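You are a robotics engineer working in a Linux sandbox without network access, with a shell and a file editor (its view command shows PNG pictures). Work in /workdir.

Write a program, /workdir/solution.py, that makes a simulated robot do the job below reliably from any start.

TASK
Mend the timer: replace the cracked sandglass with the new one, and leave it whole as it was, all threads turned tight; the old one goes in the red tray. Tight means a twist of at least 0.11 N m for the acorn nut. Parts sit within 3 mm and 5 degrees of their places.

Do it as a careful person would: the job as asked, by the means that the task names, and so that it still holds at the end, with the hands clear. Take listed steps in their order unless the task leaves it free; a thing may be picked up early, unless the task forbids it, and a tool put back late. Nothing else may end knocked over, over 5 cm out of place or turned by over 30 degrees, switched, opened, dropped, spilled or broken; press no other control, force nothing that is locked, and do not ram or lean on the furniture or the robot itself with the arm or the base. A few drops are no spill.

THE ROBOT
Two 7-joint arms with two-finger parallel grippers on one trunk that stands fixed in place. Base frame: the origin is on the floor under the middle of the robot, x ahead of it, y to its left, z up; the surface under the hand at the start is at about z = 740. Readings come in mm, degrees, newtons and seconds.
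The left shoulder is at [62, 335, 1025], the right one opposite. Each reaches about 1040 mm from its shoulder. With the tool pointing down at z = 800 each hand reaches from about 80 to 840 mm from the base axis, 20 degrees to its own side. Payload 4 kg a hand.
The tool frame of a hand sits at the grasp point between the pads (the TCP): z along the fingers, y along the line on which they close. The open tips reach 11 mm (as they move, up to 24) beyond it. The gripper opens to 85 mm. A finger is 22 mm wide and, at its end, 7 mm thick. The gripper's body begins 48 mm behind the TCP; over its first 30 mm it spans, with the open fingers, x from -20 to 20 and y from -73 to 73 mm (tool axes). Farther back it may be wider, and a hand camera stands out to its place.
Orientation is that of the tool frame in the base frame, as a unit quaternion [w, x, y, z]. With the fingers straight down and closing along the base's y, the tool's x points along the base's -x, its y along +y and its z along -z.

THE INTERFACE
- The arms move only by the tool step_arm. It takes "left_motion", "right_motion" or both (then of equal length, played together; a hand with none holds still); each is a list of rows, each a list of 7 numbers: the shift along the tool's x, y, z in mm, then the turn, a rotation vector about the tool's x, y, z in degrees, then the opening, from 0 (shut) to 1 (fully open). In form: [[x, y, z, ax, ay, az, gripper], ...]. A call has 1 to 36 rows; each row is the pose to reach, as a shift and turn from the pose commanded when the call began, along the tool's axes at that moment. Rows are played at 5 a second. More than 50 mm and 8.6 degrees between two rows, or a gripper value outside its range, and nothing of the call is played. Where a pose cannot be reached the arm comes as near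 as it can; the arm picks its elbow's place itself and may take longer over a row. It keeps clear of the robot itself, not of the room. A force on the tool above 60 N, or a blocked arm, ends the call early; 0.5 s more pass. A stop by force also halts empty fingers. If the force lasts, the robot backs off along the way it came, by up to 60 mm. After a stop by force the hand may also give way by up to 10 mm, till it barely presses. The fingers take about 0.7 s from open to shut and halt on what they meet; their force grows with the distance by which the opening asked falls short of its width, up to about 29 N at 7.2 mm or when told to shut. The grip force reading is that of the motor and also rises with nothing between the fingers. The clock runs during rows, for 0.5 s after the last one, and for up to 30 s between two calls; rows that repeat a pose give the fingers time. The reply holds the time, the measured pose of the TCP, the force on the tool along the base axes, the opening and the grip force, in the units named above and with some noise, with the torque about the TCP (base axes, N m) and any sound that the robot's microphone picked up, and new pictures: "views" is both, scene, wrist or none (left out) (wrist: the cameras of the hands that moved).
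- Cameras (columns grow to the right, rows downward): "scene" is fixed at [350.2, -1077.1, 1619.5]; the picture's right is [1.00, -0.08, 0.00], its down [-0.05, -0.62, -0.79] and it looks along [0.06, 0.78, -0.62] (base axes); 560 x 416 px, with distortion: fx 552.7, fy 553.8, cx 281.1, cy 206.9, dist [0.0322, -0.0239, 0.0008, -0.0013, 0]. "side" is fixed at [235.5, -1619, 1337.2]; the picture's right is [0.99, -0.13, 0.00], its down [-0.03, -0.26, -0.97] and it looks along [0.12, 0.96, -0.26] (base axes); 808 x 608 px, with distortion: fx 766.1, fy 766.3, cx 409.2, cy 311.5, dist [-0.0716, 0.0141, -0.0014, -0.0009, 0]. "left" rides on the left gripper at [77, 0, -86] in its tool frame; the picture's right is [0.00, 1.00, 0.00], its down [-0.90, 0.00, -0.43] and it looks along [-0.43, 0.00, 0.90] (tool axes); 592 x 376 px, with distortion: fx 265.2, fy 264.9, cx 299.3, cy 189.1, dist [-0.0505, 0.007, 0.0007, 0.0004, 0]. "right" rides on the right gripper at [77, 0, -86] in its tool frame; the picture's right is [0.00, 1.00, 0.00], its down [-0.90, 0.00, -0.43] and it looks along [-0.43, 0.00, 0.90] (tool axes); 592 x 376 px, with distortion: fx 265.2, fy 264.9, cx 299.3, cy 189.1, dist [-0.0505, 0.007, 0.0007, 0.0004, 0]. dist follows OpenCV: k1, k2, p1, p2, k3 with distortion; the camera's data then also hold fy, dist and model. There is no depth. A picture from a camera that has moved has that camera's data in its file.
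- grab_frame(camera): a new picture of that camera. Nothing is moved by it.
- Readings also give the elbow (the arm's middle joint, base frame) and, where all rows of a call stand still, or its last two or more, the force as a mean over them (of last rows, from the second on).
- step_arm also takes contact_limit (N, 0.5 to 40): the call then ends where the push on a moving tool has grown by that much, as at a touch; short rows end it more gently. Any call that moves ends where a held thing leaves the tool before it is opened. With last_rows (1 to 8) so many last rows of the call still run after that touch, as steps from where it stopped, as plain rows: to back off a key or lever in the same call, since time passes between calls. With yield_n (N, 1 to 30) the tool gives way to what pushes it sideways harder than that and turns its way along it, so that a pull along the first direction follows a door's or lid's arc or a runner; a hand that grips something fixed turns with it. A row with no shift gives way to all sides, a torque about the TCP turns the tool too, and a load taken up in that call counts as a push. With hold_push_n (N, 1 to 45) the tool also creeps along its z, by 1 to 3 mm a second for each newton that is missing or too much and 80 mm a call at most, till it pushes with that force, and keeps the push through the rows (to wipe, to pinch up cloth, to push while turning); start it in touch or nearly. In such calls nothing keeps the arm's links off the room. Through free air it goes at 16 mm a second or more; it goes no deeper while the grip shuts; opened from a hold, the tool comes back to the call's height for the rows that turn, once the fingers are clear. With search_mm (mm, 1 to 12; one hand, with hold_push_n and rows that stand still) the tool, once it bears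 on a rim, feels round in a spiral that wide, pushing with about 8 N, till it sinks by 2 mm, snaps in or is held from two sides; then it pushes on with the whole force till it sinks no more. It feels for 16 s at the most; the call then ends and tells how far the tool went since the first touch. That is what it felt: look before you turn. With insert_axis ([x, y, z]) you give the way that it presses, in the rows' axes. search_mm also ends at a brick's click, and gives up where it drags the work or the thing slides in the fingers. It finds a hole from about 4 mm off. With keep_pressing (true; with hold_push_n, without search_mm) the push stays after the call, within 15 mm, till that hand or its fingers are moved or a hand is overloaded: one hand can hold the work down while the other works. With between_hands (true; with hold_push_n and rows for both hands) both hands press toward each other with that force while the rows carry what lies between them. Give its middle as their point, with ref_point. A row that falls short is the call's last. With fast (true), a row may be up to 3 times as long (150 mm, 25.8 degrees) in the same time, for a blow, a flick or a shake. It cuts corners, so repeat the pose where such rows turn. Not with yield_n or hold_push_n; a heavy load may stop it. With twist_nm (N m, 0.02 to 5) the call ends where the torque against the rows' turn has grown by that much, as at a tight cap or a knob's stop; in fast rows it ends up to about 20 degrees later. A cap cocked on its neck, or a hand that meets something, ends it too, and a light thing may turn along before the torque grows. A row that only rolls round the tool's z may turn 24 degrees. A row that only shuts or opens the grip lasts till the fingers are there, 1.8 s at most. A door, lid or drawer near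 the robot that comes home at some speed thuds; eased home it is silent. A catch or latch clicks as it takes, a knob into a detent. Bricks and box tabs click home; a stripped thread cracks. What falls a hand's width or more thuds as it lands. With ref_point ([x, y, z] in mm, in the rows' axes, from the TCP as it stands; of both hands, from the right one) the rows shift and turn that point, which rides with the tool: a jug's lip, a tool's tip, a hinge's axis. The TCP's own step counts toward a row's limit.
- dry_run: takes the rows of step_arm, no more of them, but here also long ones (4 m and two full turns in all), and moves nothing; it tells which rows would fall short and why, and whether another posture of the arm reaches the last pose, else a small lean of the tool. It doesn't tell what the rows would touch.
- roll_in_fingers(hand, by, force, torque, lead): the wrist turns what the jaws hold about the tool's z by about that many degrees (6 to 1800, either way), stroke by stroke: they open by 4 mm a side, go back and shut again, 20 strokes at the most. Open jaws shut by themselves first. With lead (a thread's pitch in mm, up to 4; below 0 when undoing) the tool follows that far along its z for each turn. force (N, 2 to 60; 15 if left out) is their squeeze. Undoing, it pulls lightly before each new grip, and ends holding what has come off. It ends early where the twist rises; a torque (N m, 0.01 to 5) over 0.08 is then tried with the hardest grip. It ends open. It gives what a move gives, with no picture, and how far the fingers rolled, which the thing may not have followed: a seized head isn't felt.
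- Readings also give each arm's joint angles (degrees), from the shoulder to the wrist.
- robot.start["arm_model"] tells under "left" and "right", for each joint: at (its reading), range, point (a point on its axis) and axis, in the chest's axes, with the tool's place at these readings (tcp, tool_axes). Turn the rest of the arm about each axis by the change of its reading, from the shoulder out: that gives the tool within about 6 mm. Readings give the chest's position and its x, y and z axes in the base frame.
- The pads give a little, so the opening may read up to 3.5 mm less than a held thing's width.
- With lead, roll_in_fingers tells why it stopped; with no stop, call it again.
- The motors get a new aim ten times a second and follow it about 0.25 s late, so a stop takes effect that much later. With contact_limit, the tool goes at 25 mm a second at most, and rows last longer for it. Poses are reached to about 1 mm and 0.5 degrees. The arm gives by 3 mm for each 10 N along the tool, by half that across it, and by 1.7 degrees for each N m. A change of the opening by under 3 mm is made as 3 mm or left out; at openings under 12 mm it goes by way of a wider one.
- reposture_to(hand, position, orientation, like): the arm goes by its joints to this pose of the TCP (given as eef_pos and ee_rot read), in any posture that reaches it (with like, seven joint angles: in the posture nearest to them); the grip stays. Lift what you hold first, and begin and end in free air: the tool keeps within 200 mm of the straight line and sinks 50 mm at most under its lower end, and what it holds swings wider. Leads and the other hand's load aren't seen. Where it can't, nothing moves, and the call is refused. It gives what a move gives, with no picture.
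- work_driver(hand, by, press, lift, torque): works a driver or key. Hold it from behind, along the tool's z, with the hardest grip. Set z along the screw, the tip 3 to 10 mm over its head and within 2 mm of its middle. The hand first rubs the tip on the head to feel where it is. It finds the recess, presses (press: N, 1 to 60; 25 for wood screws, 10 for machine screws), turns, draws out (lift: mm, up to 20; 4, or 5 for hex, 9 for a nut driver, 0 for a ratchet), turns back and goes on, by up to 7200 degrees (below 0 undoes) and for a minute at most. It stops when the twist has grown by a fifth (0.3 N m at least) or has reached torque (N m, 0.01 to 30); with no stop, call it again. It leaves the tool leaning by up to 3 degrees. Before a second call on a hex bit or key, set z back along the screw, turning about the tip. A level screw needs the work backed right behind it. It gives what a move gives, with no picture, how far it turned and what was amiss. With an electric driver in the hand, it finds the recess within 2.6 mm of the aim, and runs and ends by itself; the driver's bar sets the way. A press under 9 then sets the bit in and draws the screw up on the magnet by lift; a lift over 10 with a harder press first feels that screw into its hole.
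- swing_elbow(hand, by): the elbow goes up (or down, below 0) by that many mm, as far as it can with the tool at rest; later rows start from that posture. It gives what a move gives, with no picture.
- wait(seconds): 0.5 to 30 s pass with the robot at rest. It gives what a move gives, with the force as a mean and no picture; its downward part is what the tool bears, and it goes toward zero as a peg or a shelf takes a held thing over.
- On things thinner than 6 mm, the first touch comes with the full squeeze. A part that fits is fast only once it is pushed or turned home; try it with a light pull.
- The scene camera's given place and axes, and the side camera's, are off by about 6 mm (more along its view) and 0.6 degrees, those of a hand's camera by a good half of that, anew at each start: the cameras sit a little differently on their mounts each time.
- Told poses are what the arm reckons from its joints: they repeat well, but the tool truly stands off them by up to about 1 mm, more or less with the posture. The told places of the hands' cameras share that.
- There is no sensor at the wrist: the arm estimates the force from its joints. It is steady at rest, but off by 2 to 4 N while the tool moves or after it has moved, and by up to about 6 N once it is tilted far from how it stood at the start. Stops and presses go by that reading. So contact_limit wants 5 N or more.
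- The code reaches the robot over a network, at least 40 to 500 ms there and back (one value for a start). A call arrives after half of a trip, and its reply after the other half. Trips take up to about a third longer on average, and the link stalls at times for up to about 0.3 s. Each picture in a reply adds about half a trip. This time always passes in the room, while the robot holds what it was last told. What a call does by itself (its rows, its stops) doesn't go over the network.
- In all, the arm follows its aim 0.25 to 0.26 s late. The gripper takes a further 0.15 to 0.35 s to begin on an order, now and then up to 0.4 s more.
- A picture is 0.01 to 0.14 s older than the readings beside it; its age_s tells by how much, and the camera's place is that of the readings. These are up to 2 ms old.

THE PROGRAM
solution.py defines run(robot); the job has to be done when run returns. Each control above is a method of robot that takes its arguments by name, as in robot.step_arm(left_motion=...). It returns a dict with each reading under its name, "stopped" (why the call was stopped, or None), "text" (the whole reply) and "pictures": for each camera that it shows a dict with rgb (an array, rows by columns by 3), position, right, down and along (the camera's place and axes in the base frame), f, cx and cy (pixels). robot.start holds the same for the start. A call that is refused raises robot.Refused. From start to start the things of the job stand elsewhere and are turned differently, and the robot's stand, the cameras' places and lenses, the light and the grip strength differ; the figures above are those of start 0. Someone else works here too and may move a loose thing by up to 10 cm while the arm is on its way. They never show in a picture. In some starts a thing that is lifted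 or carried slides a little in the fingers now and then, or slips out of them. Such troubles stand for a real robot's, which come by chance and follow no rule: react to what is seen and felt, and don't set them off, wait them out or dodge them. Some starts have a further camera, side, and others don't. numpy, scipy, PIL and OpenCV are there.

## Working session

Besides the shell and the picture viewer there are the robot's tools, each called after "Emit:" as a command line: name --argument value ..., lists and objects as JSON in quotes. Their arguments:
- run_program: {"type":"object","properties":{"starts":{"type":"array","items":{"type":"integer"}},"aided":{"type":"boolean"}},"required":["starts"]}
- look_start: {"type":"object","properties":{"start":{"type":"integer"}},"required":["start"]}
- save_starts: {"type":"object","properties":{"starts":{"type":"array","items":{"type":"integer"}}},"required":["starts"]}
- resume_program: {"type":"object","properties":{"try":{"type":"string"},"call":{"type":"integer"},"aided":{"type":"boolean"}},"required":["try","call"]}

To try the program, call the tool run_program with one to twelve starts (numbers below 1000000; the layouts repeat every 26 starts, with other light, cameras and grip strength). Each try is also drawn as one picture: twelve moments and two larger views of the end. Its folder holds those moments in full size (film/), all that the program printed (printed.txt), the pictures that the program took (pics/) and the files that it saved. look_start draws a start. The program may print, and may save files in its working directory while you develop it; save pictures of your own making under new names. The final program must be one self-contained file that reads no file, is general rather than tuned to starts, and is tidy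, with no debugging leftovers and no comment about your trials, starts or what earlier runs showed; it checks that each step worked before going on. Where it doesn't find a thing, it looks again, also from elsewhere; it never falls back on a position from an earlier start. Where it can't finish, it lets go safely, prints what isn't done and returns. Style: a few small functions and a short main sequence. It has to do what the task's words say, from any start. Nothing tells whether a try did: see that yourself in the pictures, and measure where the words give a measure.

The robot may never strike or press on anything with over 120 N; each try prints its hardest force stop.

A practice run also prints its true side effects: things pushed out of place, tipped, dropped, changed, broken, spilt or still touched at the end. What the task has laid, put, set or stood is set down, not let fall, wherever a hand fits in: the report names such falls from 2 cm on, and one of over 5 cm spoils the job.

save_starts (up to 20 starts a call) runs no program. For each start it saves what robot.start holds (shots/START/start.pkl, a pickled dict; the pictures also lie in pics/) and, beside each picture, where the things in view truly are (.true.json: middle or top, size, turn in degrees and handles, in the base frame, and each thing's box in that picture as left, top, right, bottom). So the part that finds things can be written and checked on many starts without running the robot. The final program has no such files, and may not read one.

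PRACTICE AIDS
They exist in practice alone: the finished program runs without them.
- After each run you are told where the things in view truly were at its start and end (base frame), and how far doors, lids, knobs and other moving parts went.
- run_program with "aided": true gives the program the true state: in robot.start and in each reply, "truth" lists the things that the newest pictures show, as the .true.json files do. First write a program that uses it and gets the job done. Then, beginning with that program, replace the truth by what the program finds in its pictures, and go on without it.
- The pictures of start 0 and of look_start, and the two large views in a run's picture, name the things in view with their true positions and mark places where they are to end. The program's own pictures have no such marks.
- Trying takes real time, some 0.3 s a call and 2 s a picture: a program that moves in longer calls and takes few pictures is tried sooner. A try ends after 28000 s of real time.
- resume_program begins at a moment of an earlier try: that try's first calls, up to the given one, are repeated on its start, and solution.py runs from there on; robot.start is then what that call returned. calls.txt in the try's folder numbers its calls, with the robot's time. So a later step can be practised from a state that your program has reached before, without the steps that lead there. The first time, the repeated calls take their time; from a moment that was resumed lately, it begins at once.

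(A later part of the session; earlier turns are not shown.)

```bash
cd /workdir && sed -n 1,520p dev/main.py
```

```text
"""Mend the sand timer with the left hand, guided by its wrist camera.

Lengths are in mm and angles in degrees. A pose is [x, y, z, roll, pitch, yaw] in the base frame.
"""
from contextlib import suppress

import cv2
import numpy as np
from scipy.spatial.transform import Rotation

TABLE = 740.0
SHOULDER, SHOULDER_HEIGHT = np.array([60.0, 330.0]), 1025.0
REACH = 635.0    # farthest from the shoulder that the timer can stand to be worked on
CLEAR = 965.0    # height at which the hand passes over the timer
SLANT = 30.0     # lean of the hand on a thing that lies or is hard to get at
STROKE = 288.0   # one turn of the wrist on a nut
THREAD = 6.0     # how far a nut rises till it is free; the pitch is 1 mm
TORQUE = 0.16    # N m, to which the nuts are tightened
LOOKOUTS = [(400, -110, 0), (470, 110, 90), (490, 380, 90)]
GOOD, DISTINCT, SURE = 0.3, 0.55, 0.75  # matches: seen, told from other things in one picture, beyond doubt
CELL = 4
GRID = np.dstack(np.meshgrid(np.arange(200, 820, CELL), np.arange(-420, 700, CELL))).astype(float)
FELT = np.array([0.76, 1.0, 0.79])
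COLOURS = {'wood': (22, 16, 0.12), 'brass': (46, 18, 0.35), 'cork': (36, 12, 0.3),  # hue, spread, saturation
           'red': (0, 12, 0.4), 'blue': (222, 25, 0.15), 'felt': (135, 45, 0.1)}


class Trouble(Exception):
    """A step did not work."""


class Missing(Trouble):
    """A thing is not in the picture."""


# Geometry

def unit(angle):
    return np.stack([np.cos(np.radians(angle)), np.sin(np.radians(angle))], -1)


def heading(vector):
    return np.degrees(np.arctan2(vector[1], vector[0]))


def bearing(point):
    """Direction from the shoulder. The wrist turns from about 25 to 335 degrees beyond it."""
    return heading(np.moveaxis(point[..., :2] - SHOULDER, -1, 0))


def wrap(angle, low=-180, period=360):
    return (angle - low) % period + low


def distance(a, b):
    return np.linalg.norm(a[..., :2] - b[:2], axis=-1)


def within_reach(point, spare=0):
    return SHOULDER + min(distance(point, SHOULDER), REACH + spare) * unit(bearing(point))


def turn_of(pose):
    return Rotation.from_euler('xyz', pose[3:], degrees=True)


def place(pose, points):
    return turn_of(pose).apply(points) + pose[:3]


def pointing_down(yaw_and_lean):
    return Rotation.from_euler('ZY', np.multiply(yaw_and_lean, [1, -1]) + [0, 180], degrees=True)


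# The things. A shape is a list of convex parts, each a material (None for clear glass) and its corner points.

def lathe(stuff, rings, at=(0, 0, 0), sides=60):
    circle = unit(np.arange(sides) * 360 / sides)
    return stuff, np.vstack([np.c_[r * circle, np.full(sides, z)] for r, z in rings]) + at


def on_post(k, z):
    return np.r_[50 * unit(90 + 120 * k), z]


class Thing:
    """A loose thing: how it looks, how it is gripped, and where it was last seen."""
    rest = TABLE               # height of its origin when it is on the table
    grasp = width = 0          # where on its axis it is gripped, and how wide it is there
    tilts = side_grasp = ()    # the angles at which it can lie, and how far along and above its axis it is then gripped
    gloss = 0
    period = 0                 # the turn after which it looks the same, unless it is round
    cue = middle = 0           # where on its axis its colour shows, and where its middle is
    play = (2, 2, 3, 2, 2, 2)  # how far it may shift in the fingers
    seat = home = None         # its point in the whole timer, and its present one while it is on the timer
    pose = None

    def shape(self):
        return self.parts

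    def corners(self):
        return place(self.pose, np.vstack([points for _, points in self.shape()]))

    def axis(self):
        return turn_of(self.pose).apply([0, 0, 1])

    def lies(self):
        return self.axis()[2] < 0.7

    def settle(self, floor=0):
        """Note that it has come to rest."""
        roll, yaw = (90, heading(self.axis()) + 90) if self.lies() else (0, self.pose[5])
        self.pose = np.r_[self.pose[:2], self.rest + floor, roll, 0, yaw]

    def grasp_point(self, yaw=0, lean=0, by_top=True):
        """On a low thing, a leaning hand stands back so that its fingertips meet it."""
        along, above = self.side_grasp if self.lies() else (0, self.grasp)
        point = self.pose[:3] + by_top * along * self.axis() + [0, 0, above]
        return point + (self.width < 30) * lean / SLANT * np.r_[-(12 if self.lies() else 5) * unit(yaw), 2.5]

    def cue_height(self):
        return self.rest + 5

    def slack(self, pose):
        """How far each number of its pose may be off when it is at rest."""
        return np.array([4, 4, 0, 0, 0, 5 if pose[3] or self.period else 0])

    def guesses(self, spot, floor):
        """The poses that it may have if its colour shows at a spot."""
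        yaw, half = 0 if self.pose is None else self.pose[5], self.period / 2
        for turn in np.arange(-half, half + 1, 10):
            yield np.r_[spot, self.rest + floor, 0, 0, yaw + turn]
        for tilt in self.tilts:
            for turn in range(0, 360, 15):
                yield np.r_[spot - self.cue * unit(turn - 90), self.rest + floor, tilt, 0, turn]


class Nut(Thing):
    name, colour, gloss, radius = 'acorn nut', 'brass', 0.75, 10.5
    rest, grasp, width = TABLE + 10.5, 15, 20.6
    tilts, side_grasp = (90, 119), (0, 15)
    play = (0, 0, 3, 0, 0, 0)  # it is too small to show more than its sliding down
    parts = [lathe('brass', [(10.5, -10.5), (10.5, 2.5)]),
             lathe('brass', [(9.25 * c, 2.5 + 9 * s) for c, s in unit(np.arange(0, 90, 12))])]

    def __init__(self, post):
        self.seat = self.home = on_post(post, 168.5)

    def rise(self):
        return self.home[2] - self.seat[2]


class Plate(Thing):
    name, colour, radius = 'top plate', 'wood', 64
    rest, grasp, width, period = TABLE + 4, 38, 27.5, 120
    seat = home = np.array([0, 0, 148.0])
    parts = [lathe('wood', [(62.5, 0), (64, 1.5), (64, 8.5), (62.5, 10)], sides=120),
             lathe(None, [(14, 10), (14, 33), (10, 37)]),
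             *(lathe('hole', [(3.4, 10.1)], on_post(k, 0)) for k in range(3))]


class Glass(Thing):
    radius, rest, grasp, width = 24, TABLE + 25.5, 92, 51
    tilts, side_grasp, middle = (90,), (78, 3), 39
    play = (2, 2, 3, 2, 2, 0)
    seat = np.array([0, 0, 44.0])

    def __init__(self, name, sand=None, home=None):
        bulb = [(20, -19), (24.5, -12), (25.75, -4), (25.6, 4), (22.4, 12), (18.2, 20), (13, 28), (3, 39)]
        self.name, self.home = name, home
        self.colour, self.cue = (sand, 0) if sand else ('cork', -22)
        lower, upper = (sand, None) if sand else ('faint', 'faint')
        self.parts = [lathe('cork', [(20, -26), (20, -19.3)]), lathe(lower, [(r - 0.75, z) for r, z in bulb]),
                      lathe(upper, [(r, 78 - z) for r, z in bulb]), lathe('cork', [(20, 97.3), (20, 104)])]

    def slack(self, pose):
        """It may stand on its board."""
        return super().slack(pose) + [0, 0, 0.3 if pose[3] else 4, 0, 0, 0]


class Tray(Thing):
    name, colour, radius, period = 'tray', 'red', 90, 180
    parts = [('red', np.array([(x, y, z) for x in range(-90, 91, 10) for y in range(-60, 61, 10) for z in (0, 30)
                               if abs(x) == 90 or abs(y) == 60], float))]


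class Timer(Thing):
    """The frame, with the parts that are on it."""
    name, colour, radius = 'timer', 'wood', 64
    grasp, width, period = 186, 27.5, 120
    parts = [lathe('wood', [(65.9, 0), (65.9, 8), (63, 18)], sides=120)]

    def __init__(self, plate, nuts, glasses):
        self.plate, self.nuts, self.glasses = plate, nuts, glasses

    def shape(self):
        if self.plate.home is None:
            pieces = [(4.3, 24, 70), (4.3, 70, 110), (4.3, 110, 144), (7, 144, 149), (3, 149, 165)]
            mounted = [(None, points + glass.home) for glass in self.glasses if glass.home is not None
                       for _, points in glass.parts]
        else:
            pieces = [(3, 158, 165)]
            mounted = [(stuff, points + part.home) for part in (self.plate, *self.nuts) if part.home is not None
                       for stuff, points in part.parts if stuff != 'hole']
        posts = [lathe('brass', [(r, low), (r, high)], on_post(k, 0)) for r, low, high in pieces for k in range(3)]
        return self.parts + posts + mounted

    def cue_height(self):
        return TABLE + (14 if self.plate.home is None else 156)

    def slack(self, pose):
        return np.array([4, 4, 0.4 if self.plate.home is None else 1, 0, 0, 5])

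    def pose_at(self, point):
        return np.r_[place(self.pose, point), self.pose[3:]]


# Seeing

class View:
    """A picture of the wrist camera, with the pixels that show each colour and those that the gripper hides."""
    mount = doubt = np.zeros(6)  # how the camera truly sits, against what the robot tells, and how unsure that is
    gain = np.ones(3)

    def __init__(self, picture, tcp, turn, opening):
        self.picture = picture
        self.rgb = (picture['rgb'] * View.gain).astype(np.float32)
        hsv = cv2.cvtColor(self.rgb, cv2.COLOR_RGB2HSV)
        self.shows = {colour: np.float32((abs(wrap(hsv[..., 0] - hue)) < spread) & (hsv[..., 1] > saturation))
                      for colour, (hue, spread, saturation) in COLOURS.items()}
        self.hidden = np.zeros(self.rgb.shape[:2], np.uint8)
        tip, y = 24 - 13 * (opening / 85) ** 2.5, opening / 2
        for link in ([(11, y, y + 8, tip), (11, y, y + 8, tip - 38)],
                     [(7, y, y + 13, tip - 17), (14, y, y + 16, tip - 42)],
                     [(14, y - 2, y + 16, tip - 42), (18, y / 2, 55, tip - 75)]):
            corners = np.array([(s * x, w, z) for x, *ys, z in link for w in ys for s in (1, -1)])
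            for side in (1, -1):
                self.hide(tcp + turn.apply(corners * [1, side, 1]))

    def hide(self, points):
        cv2.fillConvexPoly(self.hidden, cv2.convexHull(self.project(points).astype(np.int32)), 1)

    def project(self, points, mount=None):
        pic, mount = self.picture, View.mount if mount is None else mount
        told = (points - pic['position']) @ np.array([pic['right'], pic['down'], pic['along']]).T
        true = (told - mount[:3]) @ Rotation.from_rotvec(mount[3:], degrees=True).as_matrix()
        x, y = np.clip(np.moveaxis(true[..., :2] / np.maximum(true[..., 2:], 1), -1, 0), -2, 2)
        k1, k2, p1, p2, k3 = pic['dist']
        r2 = np.minimum(x * x + y * y, 2.5)
        scale = 1 + k1 * r2 + k2 * r2 ** 2 + k3 * r2 ** 3
        return np.stack([pic['f'] * (x * scale + 2 * p1 * x * y + p2 * (r2 + 2 * x * x)) + pic['cx'],
                         pic['fy'] * (y * scale + 2 * p2 * x * y + p1 * (r2 + 2 * y * y)) + pic['cy']], -1)


def white_balance(rgb):
    pixels = rgb.reshape(-1, 3) + 1.0
    green = (2 * pixels[:, 1] - pixels[:, 0] - pixels[:, 2]) / (pixels.sum(1) + 60)
    felt = np.median(pixels[green > np.quantile(green, 0.8)], axis=0)
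    return FELT * felt[1] / felt


def sample(image, uv, outside=0, how=cv2.INTER_LINEAR):
    return cv2.remap(image, uv.astype(np.float32), None, how, borderValue=outside)


def outline(view, parts, pose, mount):
    """Points on the visible outline of a shape, with their pixels, outward normals and materials."""
    parts = sorted(parts, key=lambda part: place(pose, part[1])[:, 2].max() + 9 * (part[0] == 'hole'))
    label, rows = np.zeros_like(view.hidden), []
    for number, (_, points) in enumerate(parts, 1):
        uv = view.project(place(pose, points), mount).astype(np.float32)
        hull = cv2.convexHull(uv, returnPoints=False)[:, 0]
        cv2.fillConvexPoly(label, (uv[hull] * 16).astype(np.int32), number, shift=4)
        loop = np.c_[points, uv][np.r_[hull, hull[0]]]
        way = np.r_[0, np.cumsum(np.hypot(*np.diff(loop[:, 3:], axis=0).T))]
        stops = np.linspace(0, way[-1], int(np.clip(way[-1] / 2, 12, 150)), endpoint=False)
        loop = np.stack([np.interp(stops, way, column) for column in loop.T], 1)
        along = np.roll(loop[:, 3:], -1, 0) - np.roll(loop[:, 3:], 1, 0)
        rows.append(np.c_[loop, unit(heading(along.T) - 90), np.full(len(loop), number)])
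    label[view.hidden > 0] = 255
    points, uv, normal, number = np.split(np.vstack(rows), [3, 5, 7], axis=1)
    across = sample(label, uv[:, None] + normal[:, None] * [[-2], [0], [2], [3.5]], 255, cv2.INTER_NEAREST)
    stuffs = np.array([''] + [stuff or '' for stuff, _ in parts] + [''] * 255)
    stuff = stuffs[number[:, 0].astype(int)]
    keep = (across.max(1) <= number[:, 0]) & (stuffs[across[:, 2]] != stuff) & (stuff != '')
    return points[keep], uv[keep], normal[keep], stuff[keep]


def nearest_edges(view, uv, normal, stuff, span, gloss):
    """The pixel and strength of the best colour edge across each outline point.

    Only a hole has felt inside, and a glossy nut has no brass outside.
    """
    steps = np.arange(-span - 1, span + 1.1, 0.5)
    line = uv[:, None] + steps[:, None] * normal[:, None]
    rgb = sum(sample(view.rgb, line + k * normal[:, None, ::-1] * [1, -1]) for k in (-1, 0, 1)) / 3
    light = gloss * rgb.mean(2, keepdims=True) + (1 - gloss) * rgb.mean((1, 2), keepdims=True)
    colour = rgb @ [[-1, 0, 0.12], [1, 1, 0.12], [0, -1, 0.12]] / (light + 20)
    green = colour[..., :2].min(2)
    backward = (green[:, :-4] > np.maximum(green[:, 4:], 0.05)) & (stuff != 'hole')[:, None]
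    if gloss:
        backward |= sample(view.shows['brass'], line[:, 4:] + 1.5 * normal[:, None]) > 0.9
    change, steps = np.linalg.norm(colour[:, 4:] - colour[:, :-4], axis=2) * ~backward, steps[2:-2]
    best = np.clip((change * np.exp(-0.5 * (steps / span) ** 2)).argmax(1), 2, len(steps) - 3)
    before, peak, after = (change[np.arange(len(uv)), best + k] for k in (-2, 0, 2))
    sharp = (peak > before) & (peak > after)
    offset = steps[best] + np.where(sharp, 0.5 * (after - before) / (2 * peak - before - after + 1e-9), 0)
    return uv + offset[:, None] * normal, np.minimum(sharp * peak / 0.15, 1)


def fit(views, parts, pose, slack, spans=(10, 6, 3, 3), calibrate=False, strict=True, fewest=5, gloss=0):
    """Move a shape's outline onto the edges in the views. Gives the pose and how well it matches, 0 to 1.

    A strict match is that of the worst material that is not faint and has at least the fewest points in view.
    The higher the gloss, from 0 to 1, the less a highlight counts as an edge.
    """
    first, scale, x = np.r_[pose, View.mount], np.r_[slack, View.doubt], np.zeros(12)
    for span in spans:
        lines = [(view, *outline(view, parts, *np.split(first + scale * x, 2))) for view in views]
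        lines = [(view, points, normal, stuff, *nearest_edges(view, uv, normal, stuff, span, gloss))
                 for view, points, uv, normal, stuff in lines if len(uv)]
        if sum(len(line[1]) for line in lines) < 15:
            return pose, 0.0
        stuff, strength = (np.concatenate([line[k] for line in lines]) for k in (3, 5))

        def misses(x):
            trial, mount = np.split(first + scale * x, 2)
            return np.concatenate([((view.project(place(trial, points), mount) - edge) * normal).sum(1)
                                   for view, points, normal, _, edge, _ in lines])

        miss = misses(x)
        slope = np.stack([100 * (misses(x + e / 100) - miss) if e @ scale else 0 * miss for e in np.eye(12)], 1)
        for _ in range(4):
            weighted = slope.T * strength / (1 + (5 * miss / span) ** 2)
            x = x - np.linalg.solve(weighted @ slope + 2 * np.eye(12), weighted @ miss + 2 * x)
            miss = misses(x)
    pose, mount = np.split(first + scale * x, 2)
    if calibrate:
        View.mount = mount
    hit = strength * (abs(miss) < 1.2)
    groups = [hit] + [hit[stuff == s] for s, _ in parts if strict and s not in (None, 'faint')]
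    return pose, min(group.sum() / (len(group) + 2) for group in groups if len(group) >= fewest)


def locate(views, thing, pose, slack, **how):
    """Fit a thing. A nut's few edges tell little, so it also has to show its colour inside them and not outside."""
    pose, match = fit(views, thing.shape(), pose, slack, gloss=thing.gloss, **how)
    if isinstance(thing, Nut) and match:
        outlines = [(view, *outline(view, thing.shape(), pose, View.mount)) for view in views]
        inside, outside = np.vstack([sample(view.shows[thing.colour], uv[:, None] + normal[:, None] * [[-2.5], [2.5]])
                                     for view, _, uv, normal, _ in outlines if len(uv)]).T
        match *= np.mean(inside * (1 - outside))
    return pose, match


def colour_map(views, colour, z, unseen=0):
    """For each cell of the grid at that height, the share of the views that show it in that colour."""
    votes, seen = 0, 0
    for view in views:
        free = np.float32(view.hidden == 0)
        uv = view.project(np.dstack([GRID, np.full(GRID.shape[:2], z)]))
        votes, seen = votes + sample(free * view.shows[colour], uv), seen + sample(free, uv)
    return votes / np.maximum(seen, 1) + unseen * np.maximum(1 - seen, 0)


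def depth_in(area):
    return CELL * cv2.distanceTransform(np.uint8(area), cv2.DIST_L2, 5)


def from_table_edge(felt):
    table, cells = np.zeros_like(felt), cv2.findNonZero(cv2.medianBlur(np.uint8(felt > 0.4), 5))
    if cells is not None:
        cv2.fillConvexPoly(table, cv2.convexHull(cells), 1)
    return depth_in(table)


def patches(views, thing, floor, area):
    """Places in an area, or else on the table, that show the thing's colour and no felt under it; the best first."""
    share, felt = colour_map(views, thing.colour, thing.cue_height() + floor), colour_map(views, 'felt', TABLE + floor)
    if area is None:
        area = (from_table_edge(felt) > 8) & (distance(GRID, SHOULDER) < 860) & (GRID[..., 0] < 760)
    size = thing.radius / CELL
    score = cv2.GaussianBlur(share, (0, 0), 0.6 * size) - cv2.GaussianBlur(share, (0, 0), 1.2 * size)
    score *= (1 - cv2.GaussianBlur(felt, (0, 0), 0.5 * size)) * area
    for _ in range(6):
        if score.max() > 0.03:
            spot = GRID.reshape(-1, 2)[score.argmax()]
            score[distance(GRID, spot) < thing.radius] = 0
            yield spot


def find(views, thing, least=GOOD, floor=0, area=None):
    """Try the thing's shape on the patches of its colour. Notes the best pose, and tells whether there is one."""
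    found = False
    for spot in patches(views, thing, floor, area):
        fits = [fit(views, thing.shape(), guess, 2 * thing.slack(guess), (12, 8, 4), gloss=thing.gloss)
                for guess in thing.guesses(spot, floor)]
        pose = max(fits, key=lambda result: result[1])[0]
        pose, match = locate(views, thing, pose, thing.slack(pose), fewest=0)
        if match > least:
            thing.pose, least, found = pose, match, True
        if match > SURE:
            break
    return found


# Moving

class Hand:
    """The left hand and its load. Its yaw is the way its camera faces; a lean below 0 lifts the camera."""

    def __init__(self, robot):
        self.robot, self.asked, self.load, self.lost = robot, 85.0, None, None
        self.read(robot.start)

    def read(self, reply):
        self.pos, self.width = np.array(reply['left_eef_pos'], float), float(reply['left_opening'])
        self.turn = Rotation.from_quat(np.roll(reply['left_ee_rot'], -1))
        _, y, z = self.turn.as_matrix().T
        self.yaw = wrap(heading(y) - 90, bearing(self.pos) - reply['left_joint angles'][6])
        self.lean = heading([-z[2], z[:2] @ unit(self.yaw)])
        if self.load:
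            angles = (self.turn * self.load_turn).as_euler('xyz', degrees=True)
            self.load.pose = np.r_[self.pos + self.turn.apply(self.load_offset), angles]
        return reply['stopped']

    def play(self, rows, **limits):
        rows = [[*map(float, row), self.asked / 85] for row in rows]
        stopped = self.read(self.robot.step_arm(left_motion=rows, **limits))
        if self.load and (self.width < self.load.width / 2 or 'left the tool' in (stopped or '')):
            self.lost, self.load = self.load, None
            raise Trouble(f'the {self.lost.name} slipped out of the fingers')
        if stopped and not limits:
            raise Trouble(stopped)
        return stopped

    def go(self, xy=None, z=None, yaw=None, lean=None, step=35, **limits):
        """Move in a straight line. Tells whether a touch ended the move."""
        askew = (pointing_down([self.yaw, self.lean]).inv() * self.turn).as_rotvec(degrees=True)
        start = np.r_[self.pos, self.yaw, self.lean, askew]
        end = np.r_[start[:2] if xy is None else xy[:2],
                    [old if new is None else new for old, new in zip(start[2:], (z, yaw, lean))], 0, 0, 0]
        length, turn, twist = map(np.linalg.norm, np.split(end - start, [3, 5]))
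        way = [*np.linspace(start, end, int(max(length / step, (turn + twist) / 7.5)) + 2)[1:], end]
        for leg in np.array_split(way, int(np.ceil(len(way) / 36))):
            back = self.turn.inv()
            turns = back * pointing_down(leg[:, 3:5]) * Rotation.from_rotvec(leg[:, 5:], degrees=True)
            if self.play(np.c_[back.apply(leg[:, :3] - self.pos), turns.as_rotvec(degrees=True)], **limits):
                return True
        return False

    def rise(self):
        """Go up till the hand and its load clear the timer."""
        level = max(CLEAR, self.pos[2] + 918 - self.load.corners()[:, 2].min()) if self.load else CLEAR
        if self.pos[2] < level - 3:
            self.go(z=level, step=20)
        return level

    def travel(self, xy, yaw, lean=None):
        level = self.rise()
        self.go(xy, level, yaw, lean, step=20 if self.load else 35)

    def straighten(self):
        """Go up, and bring the arm back to its plain posture by way of a place near the shoulder."""
        self.rise()
        self.go(SHOULDER + 315 * unit(-30), 1100, 150, 0)
        with suppress(self.robot.Refused):
            self.read(self.robot.reposture_to(
                hand='left', position=[*map(float, SHOULDER + 465 * unit(-30)), 1100], like=[30, 25, 0, 70, 0, 85, 0],
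                orientation=np.roll(pointing_down([150, 0]).as_quat(), 1).tolist()))

    def bring(self, goal, above=0, **how):
        """Bring the load, upright or level as it is, to a pose or some way above it."""
        axis = self.load.axis()
        tilt = [axis[2], axis[:2] @ unit(self.yaw)]
        lean = max(self.lean + (wrap(heading(tilt), -45, 90) if np.hypot(*tilt) > 0.5 else 0), -65)
        yaw = self.yaw + (wrap(goal[5] - self.load.pose[5], -60, 120) if self.load.period and len(goal) > 3 else 0)
        tcp = goal[:3] + [0, 0, above] - pointing_down([yaw, lean]).apply(self.load_offset)
        return self.go(tcp, tcp[2], yaw, lean, **how)

    def jaws(self, opening):
        self.asked = min(opening, 85)
        self.play([[0] * 6])

    def roll(self, angle, lead=0):
        """Turn about the fingers' axis, clockwise from above, sinking by lead for each turn."""
        angles = np.linspace(0, angle, int(np.ceil(abs(angle) / 24)) + 1)
        self.play([[0, 0, lead * a / 360, 0, 0, a] for a in angles])

    def grip(self, width):
        self.jaws(0)
        if abs(self.width - width) > 3.5:
            raise Trouble('the fingers did not close on the part')

    def hold(self, thing):
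        """Note how the thing sits in the fingers."""
        back = self.turn.inv()
        self.load, thing.home = thing, None
        self.load_offset, self.load_turn = back.apply(thing.pose[:3] - self.pos), back * turn_of(thing.pose)

    def draw_out(self, by):
        """Lift the load off the timer. One that is caught is left there."""
        low = self.pos[2]
        if self.go(z=low + by, step=2, contact_limit=6):
            self.go(z=low)
            self.lost, self.load = self.load, None
            raise Trouble(f'the {self.lost.name} does not come off')

    def release(self):
        self.load = None
        self.jaws(self.width + 18)
        self.rise()

    def look(self, play=None):
        """Take a picture, check in it how the load sits, and mask the load."""
        view = View(self.robot.grab_frame(camera='left')['pictures']['left'], self.pos, self.turn, self.width)
        if self.load:
            play = self.load.play if play is None else play
            pose, match = fit([view], self.load.shape(), self.load.pose, play, strict=False)
            if match > GOOD:
```

```bash
cd /workdir && sed -n 520,1010p dev/main.py
```

```text
            if match > GOOD:
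                self.load.pose = pose
                self.hold(self.load)
            for _, points in self.load.shape():
                view.hide(place(self.load.pose, points))
        return view


def park_right_hand(robot):
    turn = Rotation.from_quat(np.roll(robot.start['right_ee_rot'], -1))
    shift = turn.inv().apply(np.array([330, -480, 1130]) - robot.start['right_eef_pos'])
    count = int(np.linalg.norm(shift) / 35) + 1
    robot.step_arm(right_motion=[[*map(float, shift * (k + 1) / count), 0, 0, 0, 1] for k in range(count)])


# Handling things

def facing(offset, period=120):
    """A choice of the hand's yaw: at an offset to a thing's own, and near the middle of the wrist's range."""
    return lambda thing: wrap(thing.pose[5] + offset, bearing(thing.pose) + 180 - period / 2, period)


def wrist_at(angle):
    return lambda thing: bearing(thing.pose) + angle


def toward(other):
    """The camera faces another thing as far as the wrist allows, so that this is not in its way."""
    def yaw(thing):
        way = bearing(thing.pose)
        return way + np.clip(wrap(heading(other.pose - thing.pose) - way, 0), 60, 300)
    return yaw


class Bench:
    """The things on the table, and the ways to find, take and place them."""

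    def __init__(self, robot):
        self.hand, self.views, self.surveys, self.felt = Hand(robot), [], 0, 0
        self.plate, self.tray, self.nuts = Plate(), Tray(), [Nut(post) for post in range(3)]
        self.old, self.new = Glass('old sandglass', home=Glass.seat), Glass('new sandglass', sand='blue')
        self.timer = Timer(self.plate, self.nuts, [self.old, self.new])
        self.origin = np.zeros(6)  # the pose in which the timer is to be left

    def others(self, thing):
        """What else is known to stand on the table."""
        things = [self.timer, self.tray, self.plate, self.old, self.new, *self.nuts]
        return [t for t in things if t not in (thing, self.hand.load) and t.home is None and t.pose is not None]

    def survey(self):
        """Look the table over, each time from somewhat different places."""
        self.hand.rise()
        aside = 50 * unit(135 * self.surveys) * bool(self.surveys)
        self.views, self.surveys = [], self.surveys + 1
        for x, y, yaw in LOOKOUTS:
            self.hand.go(np.array([x, y]) + aside, 1130, yaw, 0)
            self.views.append(self.hand.look())

    def search(self, thing, views, least=GOOD):
        """Look for a thing in pictures, but not where they show other things."""
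        for other in self.others(thing):
            for view in views if other is not self.tray else ():
                view.hide(other.corners())
        before, found = thing.pose, find(views, thing, least)
        if thing is self.timer and before is not None and distance(thing.pose, before) > 30:
            self.origin = self.origin + thing.pose - before  # someone wants it there
        return found

    def search_plate(self, nut, views, least=GOOD):
        """Look for a loose nut on top of the timer."""
        for other in self.nuts:
            for view in views if other.home is not None else ():
                other.pose = self.timer.pose_at(other.home)
                view.hide(other.corners())
        return find(views, nut, least, floor=158, area=distance(GRID, self.timer.pose) < 55)

    def seek(self, thing):
        self.survey()
        if not self.search(thing, self.views):
            self.hand.lost = thing if thing in self.nuts else None
            raise Trouble(f'the {thing.name} is nowhere to be seen')

    def spot(self, thing, firm=False):
        """Find a thing in a new picture, where it was or else anywhere."""
        if thing.home is not None:
            view = self.spot(self.timer)
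            thing.pose = self.timer.pose_at(thing.home)
            return view
        view, before, from_afar = self.hand.look(), thing.pose, self.hand.pos[2] > CLEAR - 10
        pose, match = locate([view], thing, before, thing.slack(before) * (0.03 if firm else 1), strict=from_afar)
        on_plate = thing in self.nuts and before[2] > TABLE + 158  # there it mirrors the wood and matches poorly
        seen = match > (GOOD / 2 if on_plate else GOOD)
        if seen:
            thing.pose = pose
        if match < DISTINCT and not firm:
            search, least = (self.search_plate, GOOD / 2) if on_plate else (self.search, DISTINCT)
            if not search(thing, [view], max(match + 0.1, least)) and not seen:
                raise Missing(f'the {thing.name} is not where it was')
        return view

    def gauge(self, part, view):
        """Measure how high a part sits on the timer. Tells whether it is there at all."""
        guess = self.timer.pose_at(part.home)
        pose, match = fit([view], part.shape(), guess, [0, 0, 3, 0, 0, 0])
        if match < GOOD or abs(pose[2] - guess[2]) > 9:
            return False
        if abs(pose[2] - guess[2]) > 1.3:
            part.home = part.home + (pose - guess)[:3]
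        part.pose = self.timer.pose_at(part.home)
        return True

    def trace(self, thing):
        """See whether a thing that got lost has landed on the timer. If not, it is to be looked for on the table."""
        hand, timer = self.hand, self.timer
        thing.settle()
        if thing is timer or distance(thing.pose, timer.pose) > 120:
            return
        hand.go(timer.pose, 1040, wrist_at(180 + 50 * (self.surveys % 3 - 1))(timer), 0)
        view = hand.look()
        for height in 0, 6, 17:
            thing.home = thing.seat + [0, 0, height]
            if self.gauge(thing, view):
                return
        thing.home = None
        if thing in self.nuts:
            self.search_plate(thing, [view])

    def visit(self, thing, yaw, lean=None, aside=0):
        """Go over or beside a thing, till it is seen where it was expected. yaw is a function of the thing."""
        for _ in range(4):
            if thing.home is not None:
                thing.pose = self.timer.pose_at(thing.home)
            expected, side = thing.grasp_point(), unit(yaw(thing) + 90)
            stand = expected[:2] + aside * side * (-1 if side @ unit(bearing(expected)) > 0 else 1)
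            stand = stand if lean else within_reach(stand, spare=50)
            self.hand.travel(stand, yaw(thing), lean)
            try:
                self.spot(thing)
            except Missing:
                self.seek(thing if thing.home is None else self.timer)
            if distance(thing.grasp_point(), expected) < 12 and distance(self.hand.pos, stand) < 30:
                return
        raise Trouble(f'the hand does not get to the {thing.name}')

    def room(self, thing, yaw, lean, by_top=True):
        """How far the hand, taken as a few balls, keeps from other things and from the ends of the arm's range."""
        half, point, turn = thing.width / 2, thing.grasp_point(yaw, lean, by_top), pointing_down([yaw, lean])
        wrist = point + turn.apply([0, 0, -290])
        gaps = [np.linalg.norm(wrist - [*SHOULDER, SHOULDER_HEIGHT]) - 240, REACH + 45 - distance(wrist, SHOULDER),
                (140 - abs(yaw - bearing(thing.pose) - 180)) / 4]
        for x, y, z, size in [(0, half + 10, 10, 13), (0, half + 25, -50, 25), (77, 0, -86, 30), (-52, 25, -97, 22),
                              (0, 0, -110, 45), (0, 0, -190, 50)]:
            points = np.vstack([t.corners() for t in self.others(thing) + [thing] * (z < -50)])
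            for centre in point + turn.apply([(x, y, z), (x, -y, z)]):
                gaps.append(distance(points[points[:, 2] > centre[2] - size], centre).min(initial=999) - size)
        return min(gaps)

    def take(self, thing, yaw, lean, by_top=True):
        """Come down on a thing that has just been seen, grip it and lift it. Tells how much too high the grip is."""
        hand, before, point = self.hand, thing.pose, thing.grasp_point(yaw(thing), lean, by_top)
        hand.asked = thing.width + 20
        hand.travel(point, yaw(thing), lean)
        if hand.pos[2] > point[2] + 70:
            if hand.go(z=point[2] + (75 if thing.lies() and not lean else 50), contact_limit=10):
                raise Trouble(f'something is in the way to the {thing.name}')
            self.spot(thing)
        point = thing.grasp_point(hand.yaw, lean, by_top)
        if distance(point, hand.pos) > 15 or abs(wrap(thing.pose - before))[3:].max() > 20:
            raise Trouble(f'the {thing.name} has moved')
        hand.go(point, yaw=wrap(yaw(thing), hand.yaw - 30, 60))
        hand.go(point, point[2], step=5, contact_limit=10)
        too_high = hand.pos[2] - point[2]
        hand.grip(thing.width)
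        hand.hold(thing)
        hand.look([2, 2, 0, 0, 0, 0] if thing in self.nuts else None)
        hand.go(z=hand.pos[2] + 22, step=2.5)
        return too_high

    def set_up(self, thing):
        """Move a thing into the open. If it lies, stand it up, or else lay it so that this can be done next."""
        hand = self.hand
        turns = range(90, 450, 180 if thing.lies() and thing not in self.nuts else 15)
        grips = [(lean, by_top) for by_top in (True, False) for lean in (0, SLANT / 2, SLANT)]
        rooms = {(turn, *grip): min(self.room(thing, facing(turn, 360)(thing), *grip), 4 if turn % 90 else 15)
                 for grip in grips for turn in turns}
        can_stand = thing.lies() and rooms[90, SLANT, True] > 0
        turn, lean, by_top = (90, SLANT, True) if can_stand else max(rooms, key=rooms.get)
        self.take(thing, facing(turn, 360), lean, by_top)
        if not thing.lies():
            return self.park()
        xy = self.free_spot(thing, np.array([515, 450]), behind=(0, 100, 200))
        hand.rise()
        hand.go(lean=0)
        hand.travel(xy, bearing(xy) + (90 if can_stand else np.clip(wrap(turn + 180, 0), 60, 300)))
        hand.go(lean=lean - 90 * can_stand)
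        return self.put_down(xy)

    def approach(self, thing, yaw, lean=0):
        """Go over a thing, having first stood it in the open if it lies or leaves the hand no room."""
        for _ in range(5):
            self.visit(thing, yaw, 0)
            if thing.home is not None or (not thing.lies() and self.room(thing, yaw(thing), lean) > 0):
                return
            self.set_up(thing)
        raise Trouble(f'the {thing.name} does not stand free')

    def fetch(self, thing, yaw, lean=0):
        self.approach(thing, yaw, lean)
        if self.take(thing, yaw, lean) > 3.5:
            raise Trouble(f'the {thing.name} stood higher than it seemed')

    def free_spot(self, thing, near, behind=(0,)):
        """A place on bare felt, far from the edge, with room for the thing and for the hand over or behind it."""
        size, backward = thing.radius + thing.middle * thing.lies(), unit(bearing(GRID) + 90)
        felt = self.felt = colour_map(self.views, 'felt', TABLE, unseen=self.felt)
        room = depth_in(cv2.medianBlur(np.uint8(felt > 0.3), 3)) - size - 25
        for other in self.others(thing):
            keep_off = 125 if other.grasp > 50 else max(size + 30, 80 * thing.lies())
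            for back in behind:
                room = np.minimum(room, distance(GRID + back * backward, other.pose) - other.radius - keep_off)
        room[(abs(distance(GRID, SHOULDER) - 480) > 120) | (GRID[..., 0] > 620)] = -np.inf
        if room.max() < -20:
            raise Trouble(f'there is no room for the {thing.name}')
        worth = np.minimum(room, 30) + 0.6 * np.minimum(from_table_edge(felt), 230) - 0.3 * distance(GRID, near)
        if self.new in self.others(thing):  # nothing is carried over the new glass if that can be helped
            way = near[:2] + np.linspace(0, 1, 20)[:, None, None, None] * (GRID - near[:2])
            worth -= 100 * (distance(way, self.new.pose).min(0) < 80)
        return GRID.reshape(-1, 2)[np.where(room >= min(room.max(), 0), worth, -np.inf).argmax()]

    def put_down(self, where, floor=0):
        """Set the load down at a place or pose."""
        hand, thing = self.hand, self.hand.load
        goal = np.r_[where[:2] - thing.lies() * thing.middle * thing.axis()[:2], thing.rest + floor, where[3:]]
        hand.bring(goal, 40)
        hand.look()
        hand.bring(goal, 14, step=10)
        for _ in range(2):
            touched = hand.bring(goal, -9, step=1.5, contact_limit=8 if thing is self.timer else 6)
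            if thing.pose[2] < goal[2] + 3 or not touched:
                break
        if thing.pose[2] > goal[2] + 12 and thing not in self.nuts:
            raise Trouble(f'something is under the {thing.name}')
        thing.settle(floor)
        hand.release()

    def park(self):
        thing = self.hand.load
        xy = self.free_spot(thing, self.timer.pose)
        self.hand.travel(xy, bearing(xy) + 180)
        self.put_down(xy)

    def seat(self, yaw, depth, tolerance, twist=0):
        """Lower the load by depth into its seat, a nut with a twist onto its thread. The fingers stay shut."""
        hand, timer, thing = self.hand, self.timer, self.hand.load
        point, hides_timer = thing.seat + [0, 0, THREAD * bool(twist)], thing not in self.nuts
        for nudge in (0, 0), (1, 0), (-1, 0), (0, 1), (0, -1):
            self.visit(timer, yaw, aside=120 if hides_timer else 35)
            hand.travel(place(timer.pose, point), yaw(timer))
            for above in depth + 14, depth + 4, depth + 3:
                goal = timer.pose_at(point) + np.r_[1.2 * hand.turn.apply([*nudge, 0]), 0, 0, 0]
                hand.bring(goal, above, step=20)
                if above > depth + 3:
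                    self.spot(timer, firm=hides_timer)
            hand.bring(goal, -3, step=1, contact_limit=6)
            hand.roll(twist, lead=2.5)
            hand.look()
            if thing.pose[2] < place(timer.pose, point)[2] + tolerance:
                hand.load, thing.home = None, point - [0, 0, twist / 360]
                return
            hand.roll(-1.1 * twist, lead=1)
            hand.draw_out(depth + 6)
        raise Trouble(f'the {thing.name} does not go into its place')


# The steps

def calibrate_camera(bench):
    """Find the timer, and learn how the camera sits: roughly from afar, then from four close views."""
    hand, timer, views = bench.hand, bench.timer, []
    View.mount, View.doubt = np.zeros(6), np.array([4, 4, 4, 0.5, 0.5, 0.5])
    hand.straighten()
    bench.seek(timer)
    fit(bench.views, timer.shape(), timer.pose, timer.slack(timer.pose), calibrate=True)
    bench.visit(timer, wrist_at(45))
    middle, way = timer.pose[:2], bearing(timer.pose)
    timer.pose[2] = TABLE
    for wrist, inward, sideways in (45, 20, 0), (135, 20, 50), (225, 40, 0), (315, 20, -50):
        hand.travel(middle - inward * unit(way) + sideways * unit(way + 90), way + wrist)
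        views.append(hand.look())
        timer.pose, _ = fit(views, timer.shape(), timer.pose, [5, 5, 0, 0, 0, 5], (16, 12, 8, 5, 3, 3), True)
    View.doubt = np.zeros(6)
    if min(fit([view], timer.shape(), timer.pose, np.zeros(6), (3,))[1] for view in views) < GOOD:
        raise Trouble('the views of the timer do not agree')
    bench.origin = timer.pose


def find_parts(bench):
    for thing in bench.tray, bench.new:
        if not bench.search(thing, bench.views):
            bench.seek(thing)


def stand_new_glass(bench):
    if bench.new.lies():
        bench.approach(bench.new, facing(90))


def carry_timer(bench, where):
    bench.fetch(bench.timer, facing(30, 60))
    bench.put_down(where)


def draw_timer_near(bench):
    if distance(bench.timer.pose, SHOULDER) > REACH + 8:
        carry_timer(bench, within_reach(bench.timer.pose))


def return_timer(bench):
    """Put it back if it was drawn near, or has crept under the wrist's strokes."""
    bench.visit(bench.timer, wrist_at(180))
    if distance(bench.timer.pose, bench.origin) > 15 or abs(wrap(bench.timer.pose[5] - bench.origin[5])) > 14:
        carry_timer(bench, bench.origin)


def reach_nut(bench, nut, wrist):
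    """Bring the open fingers round a nut on its stud, and measure how high it sits."""
    hand = bench.hand
    hand.asked = 40
    bench.visit(nut, wrist_at(wrist), 0)
    hand.go(nut.pose, nut.grasp_point()[2] + 22)
    if not bench.gauge(nut, bench.spot(nut)):
        hand.lost, nut.home = nut, None
        raise Trouble('the nut is not on its stud')
    if distance(nut.pose, hand.pos) > 8:
        raise Trouble('the hand does not get to the nut')
    hand.asked = 33
    hand.go(nut.pose, nut.grasp_point()[2], step=8)


def centre_on(bench, nut):
    """The light timer is dragged along unless the wrist turns about the nut's own axis."""
    bench.spot(nut)
    if distance(nut.pose, bench.hand.pos) > 6:
        raise Trouble('the nut is not between the fingers')
    for _ in range(2):
        if np.linalg.norm(nut.grasp_point() - bench.hand.pos) > 0.5:
            bench.hand.go(nut.pose, nut.grasp_point()[2], lean=0)


def stroke(hand, nut, angle):
    hand.grip(nut.width)
    hand.roll(angle, lead=1)
    nut.home = nut.home - [0, 0, angle / 360]


def wind_back(hand, angle):
    hand.jaws(33)
    hand.roll(-angle)


def turn_off(bench, nut):
    """Turn a nut till it is free of its thread, and lift it off."""
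    hand = bench.hand
    reach_nut(bench, nut, 180 - STROKE / 2)
    strokes = int(np.ceil((THREAD + 0.1 - nut.rise()) * 360 / STROKE))
    if nut.rise() > THREAD - 1.5:  # a nut that has dropped back onto its stud jams unless it is first turned in
        wind_back(hand, STROKE / 2)
        stroke(hand, nut, STROKE / 2)
        hand.jaws(33)
        strokes = 1
    for left in reversed(range(strokes)):
        centre_on(bench, nut)
        stroke(hand, nut, -STROKE)
        if left:
            wind_back(hand, -STROKE)
    nut.pose = np.r_[hand.pos - [0, 0, nut.grasp], 0, 0, 0]
    hand.hold(nut)
    hand.draw_out(8)


def unscrew(bench, nut):
    if nut.home is None:
        bench.fetch(nut, toward(bench.timer))
    else:
        turn_off(bench, nut)
    bench.park()


def remove_plate(bench):
    bench.fetch(bench.plate, facing(30))
    bench.park()


def discard_old_glass(bench):
    """The hand leans outward, so that it also reaches a far tray."""
    bench.fetch(bench.old, facing(90), lean=-25)
    bench.visit(bench.tray, wrist_at(180), -25)
    bench.put_down(bench.tray.pose, floor=4)
    bench.spot(bench.tray)
    if distance(bench.old.pose, bench.tray.pose) > 35:
        raise Trouble('the old sandglass is not in the tray')


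def insert_new_glass(bench):
    bench.fetch(bench.new, facing(90))
    bench.seat(facing(90), depth=6, tolerance=2.5)
    bench.hand.release()


def replace_plate(bench):
    bench.fetch(bench.plate, facing(30))
    bench.seat(facing(bench.hand.yaw - bench.plate.pose[5]), depth=18, tolerance=2)
    bench.hand.release()


def tighten(bench, nut):
    hand = bench.hand
    centre_on(bench, nut)
    stopped = hand.read(hand.robot.roll_in_fingers(hand='left', by=1080, force=30, torque=TORQUE, lead=1))
    hand.release()
    nut.home = nut.seat
    if 'torque asked' not in (stopped or ''):
        raise Trouble('the nut has not come tight')
    if not bench.gauge(nut, bench.spot(nut)) or nut.rise() > 2.5:
        raise Trouble('the nut is not down on the plate')
    nut.home = nut.seat


def screw_on(bench, nut):
    hand = bench.hand
    if nut.home is None:
        bench.fetch(nut, toward(bench.timer))
        bench.seat(lambda timer: bearing(place(timer.pose, nut.seat)) + 305, depth=2, tolerance=1.5, twist=270)
        wind_back(hand, STROKE)
    else:
        reach_nut(bench, nut, 180 + STROKE / 2)
        nut.home = nut.home - [0, 0, 1]  # quick strokes must end short of the plate
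    while nut.rise() > STROKE / 360 + 0.3:
        centre_on(bench, nut)
        stroke(hand, nut, STROKE)
        wind_back(hand, STROKE)
    tighten(bench, nut)


def let_go(bench):
    """Set down what the hand carries, get the hand clear, and see where a thing that got lost has landed."""
    hand = bench.hand
    if hand.load is bench.timer:
        bench.put_down(bench.timer.pose)
    if not hand.load:
        hand.release()
    hand.straighten()
    if hand.load:
        bench.survey()
        bench.park()
    if hand.lost:
        bench.trace(hand.lost)
        hand.lost = None


def attempt(bench, step, *arguments):
    """Do a step, letting go and starting over after a trouble. Tells whether it worked."""
    for troubles in range(10):
        try:
            if troubles:
                let_go(bench)
            step(bench, *arguments)
            return True
        except (Trouble, bench.hand.robot.Refused) as trouble:
            print(f'{step.__name__}: {trouble}')
    return False


def run(robot):
    View.gain = white_balance(robot.start['pictures']['left']['rgb'])
    bench = Bench(robot)
    park_right_hand(robot)
    steps = [(calibrate_camera,), (find_parts,), (stand_new_glass,), (draw_timer_near,),
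             *((unscrew, nut) for nut in bench.nuts), (remove_plate,), (discard_old_glass,), (insert_new_glass,),
             (replace_plate,), *((screw_on, nut) for nut in bench.nuts), (return_timer,)]
    while steps and attempt(bench, *steps[0]):
        steps.pop(0)
    attempt(bench, let_go)
    left = dict.fromkeys(step.__name__.replace('_', ' ') for step, *_ in steps)
    print('Not done: ' + ', '.join(left) if left else 'The timer is mended.')
```

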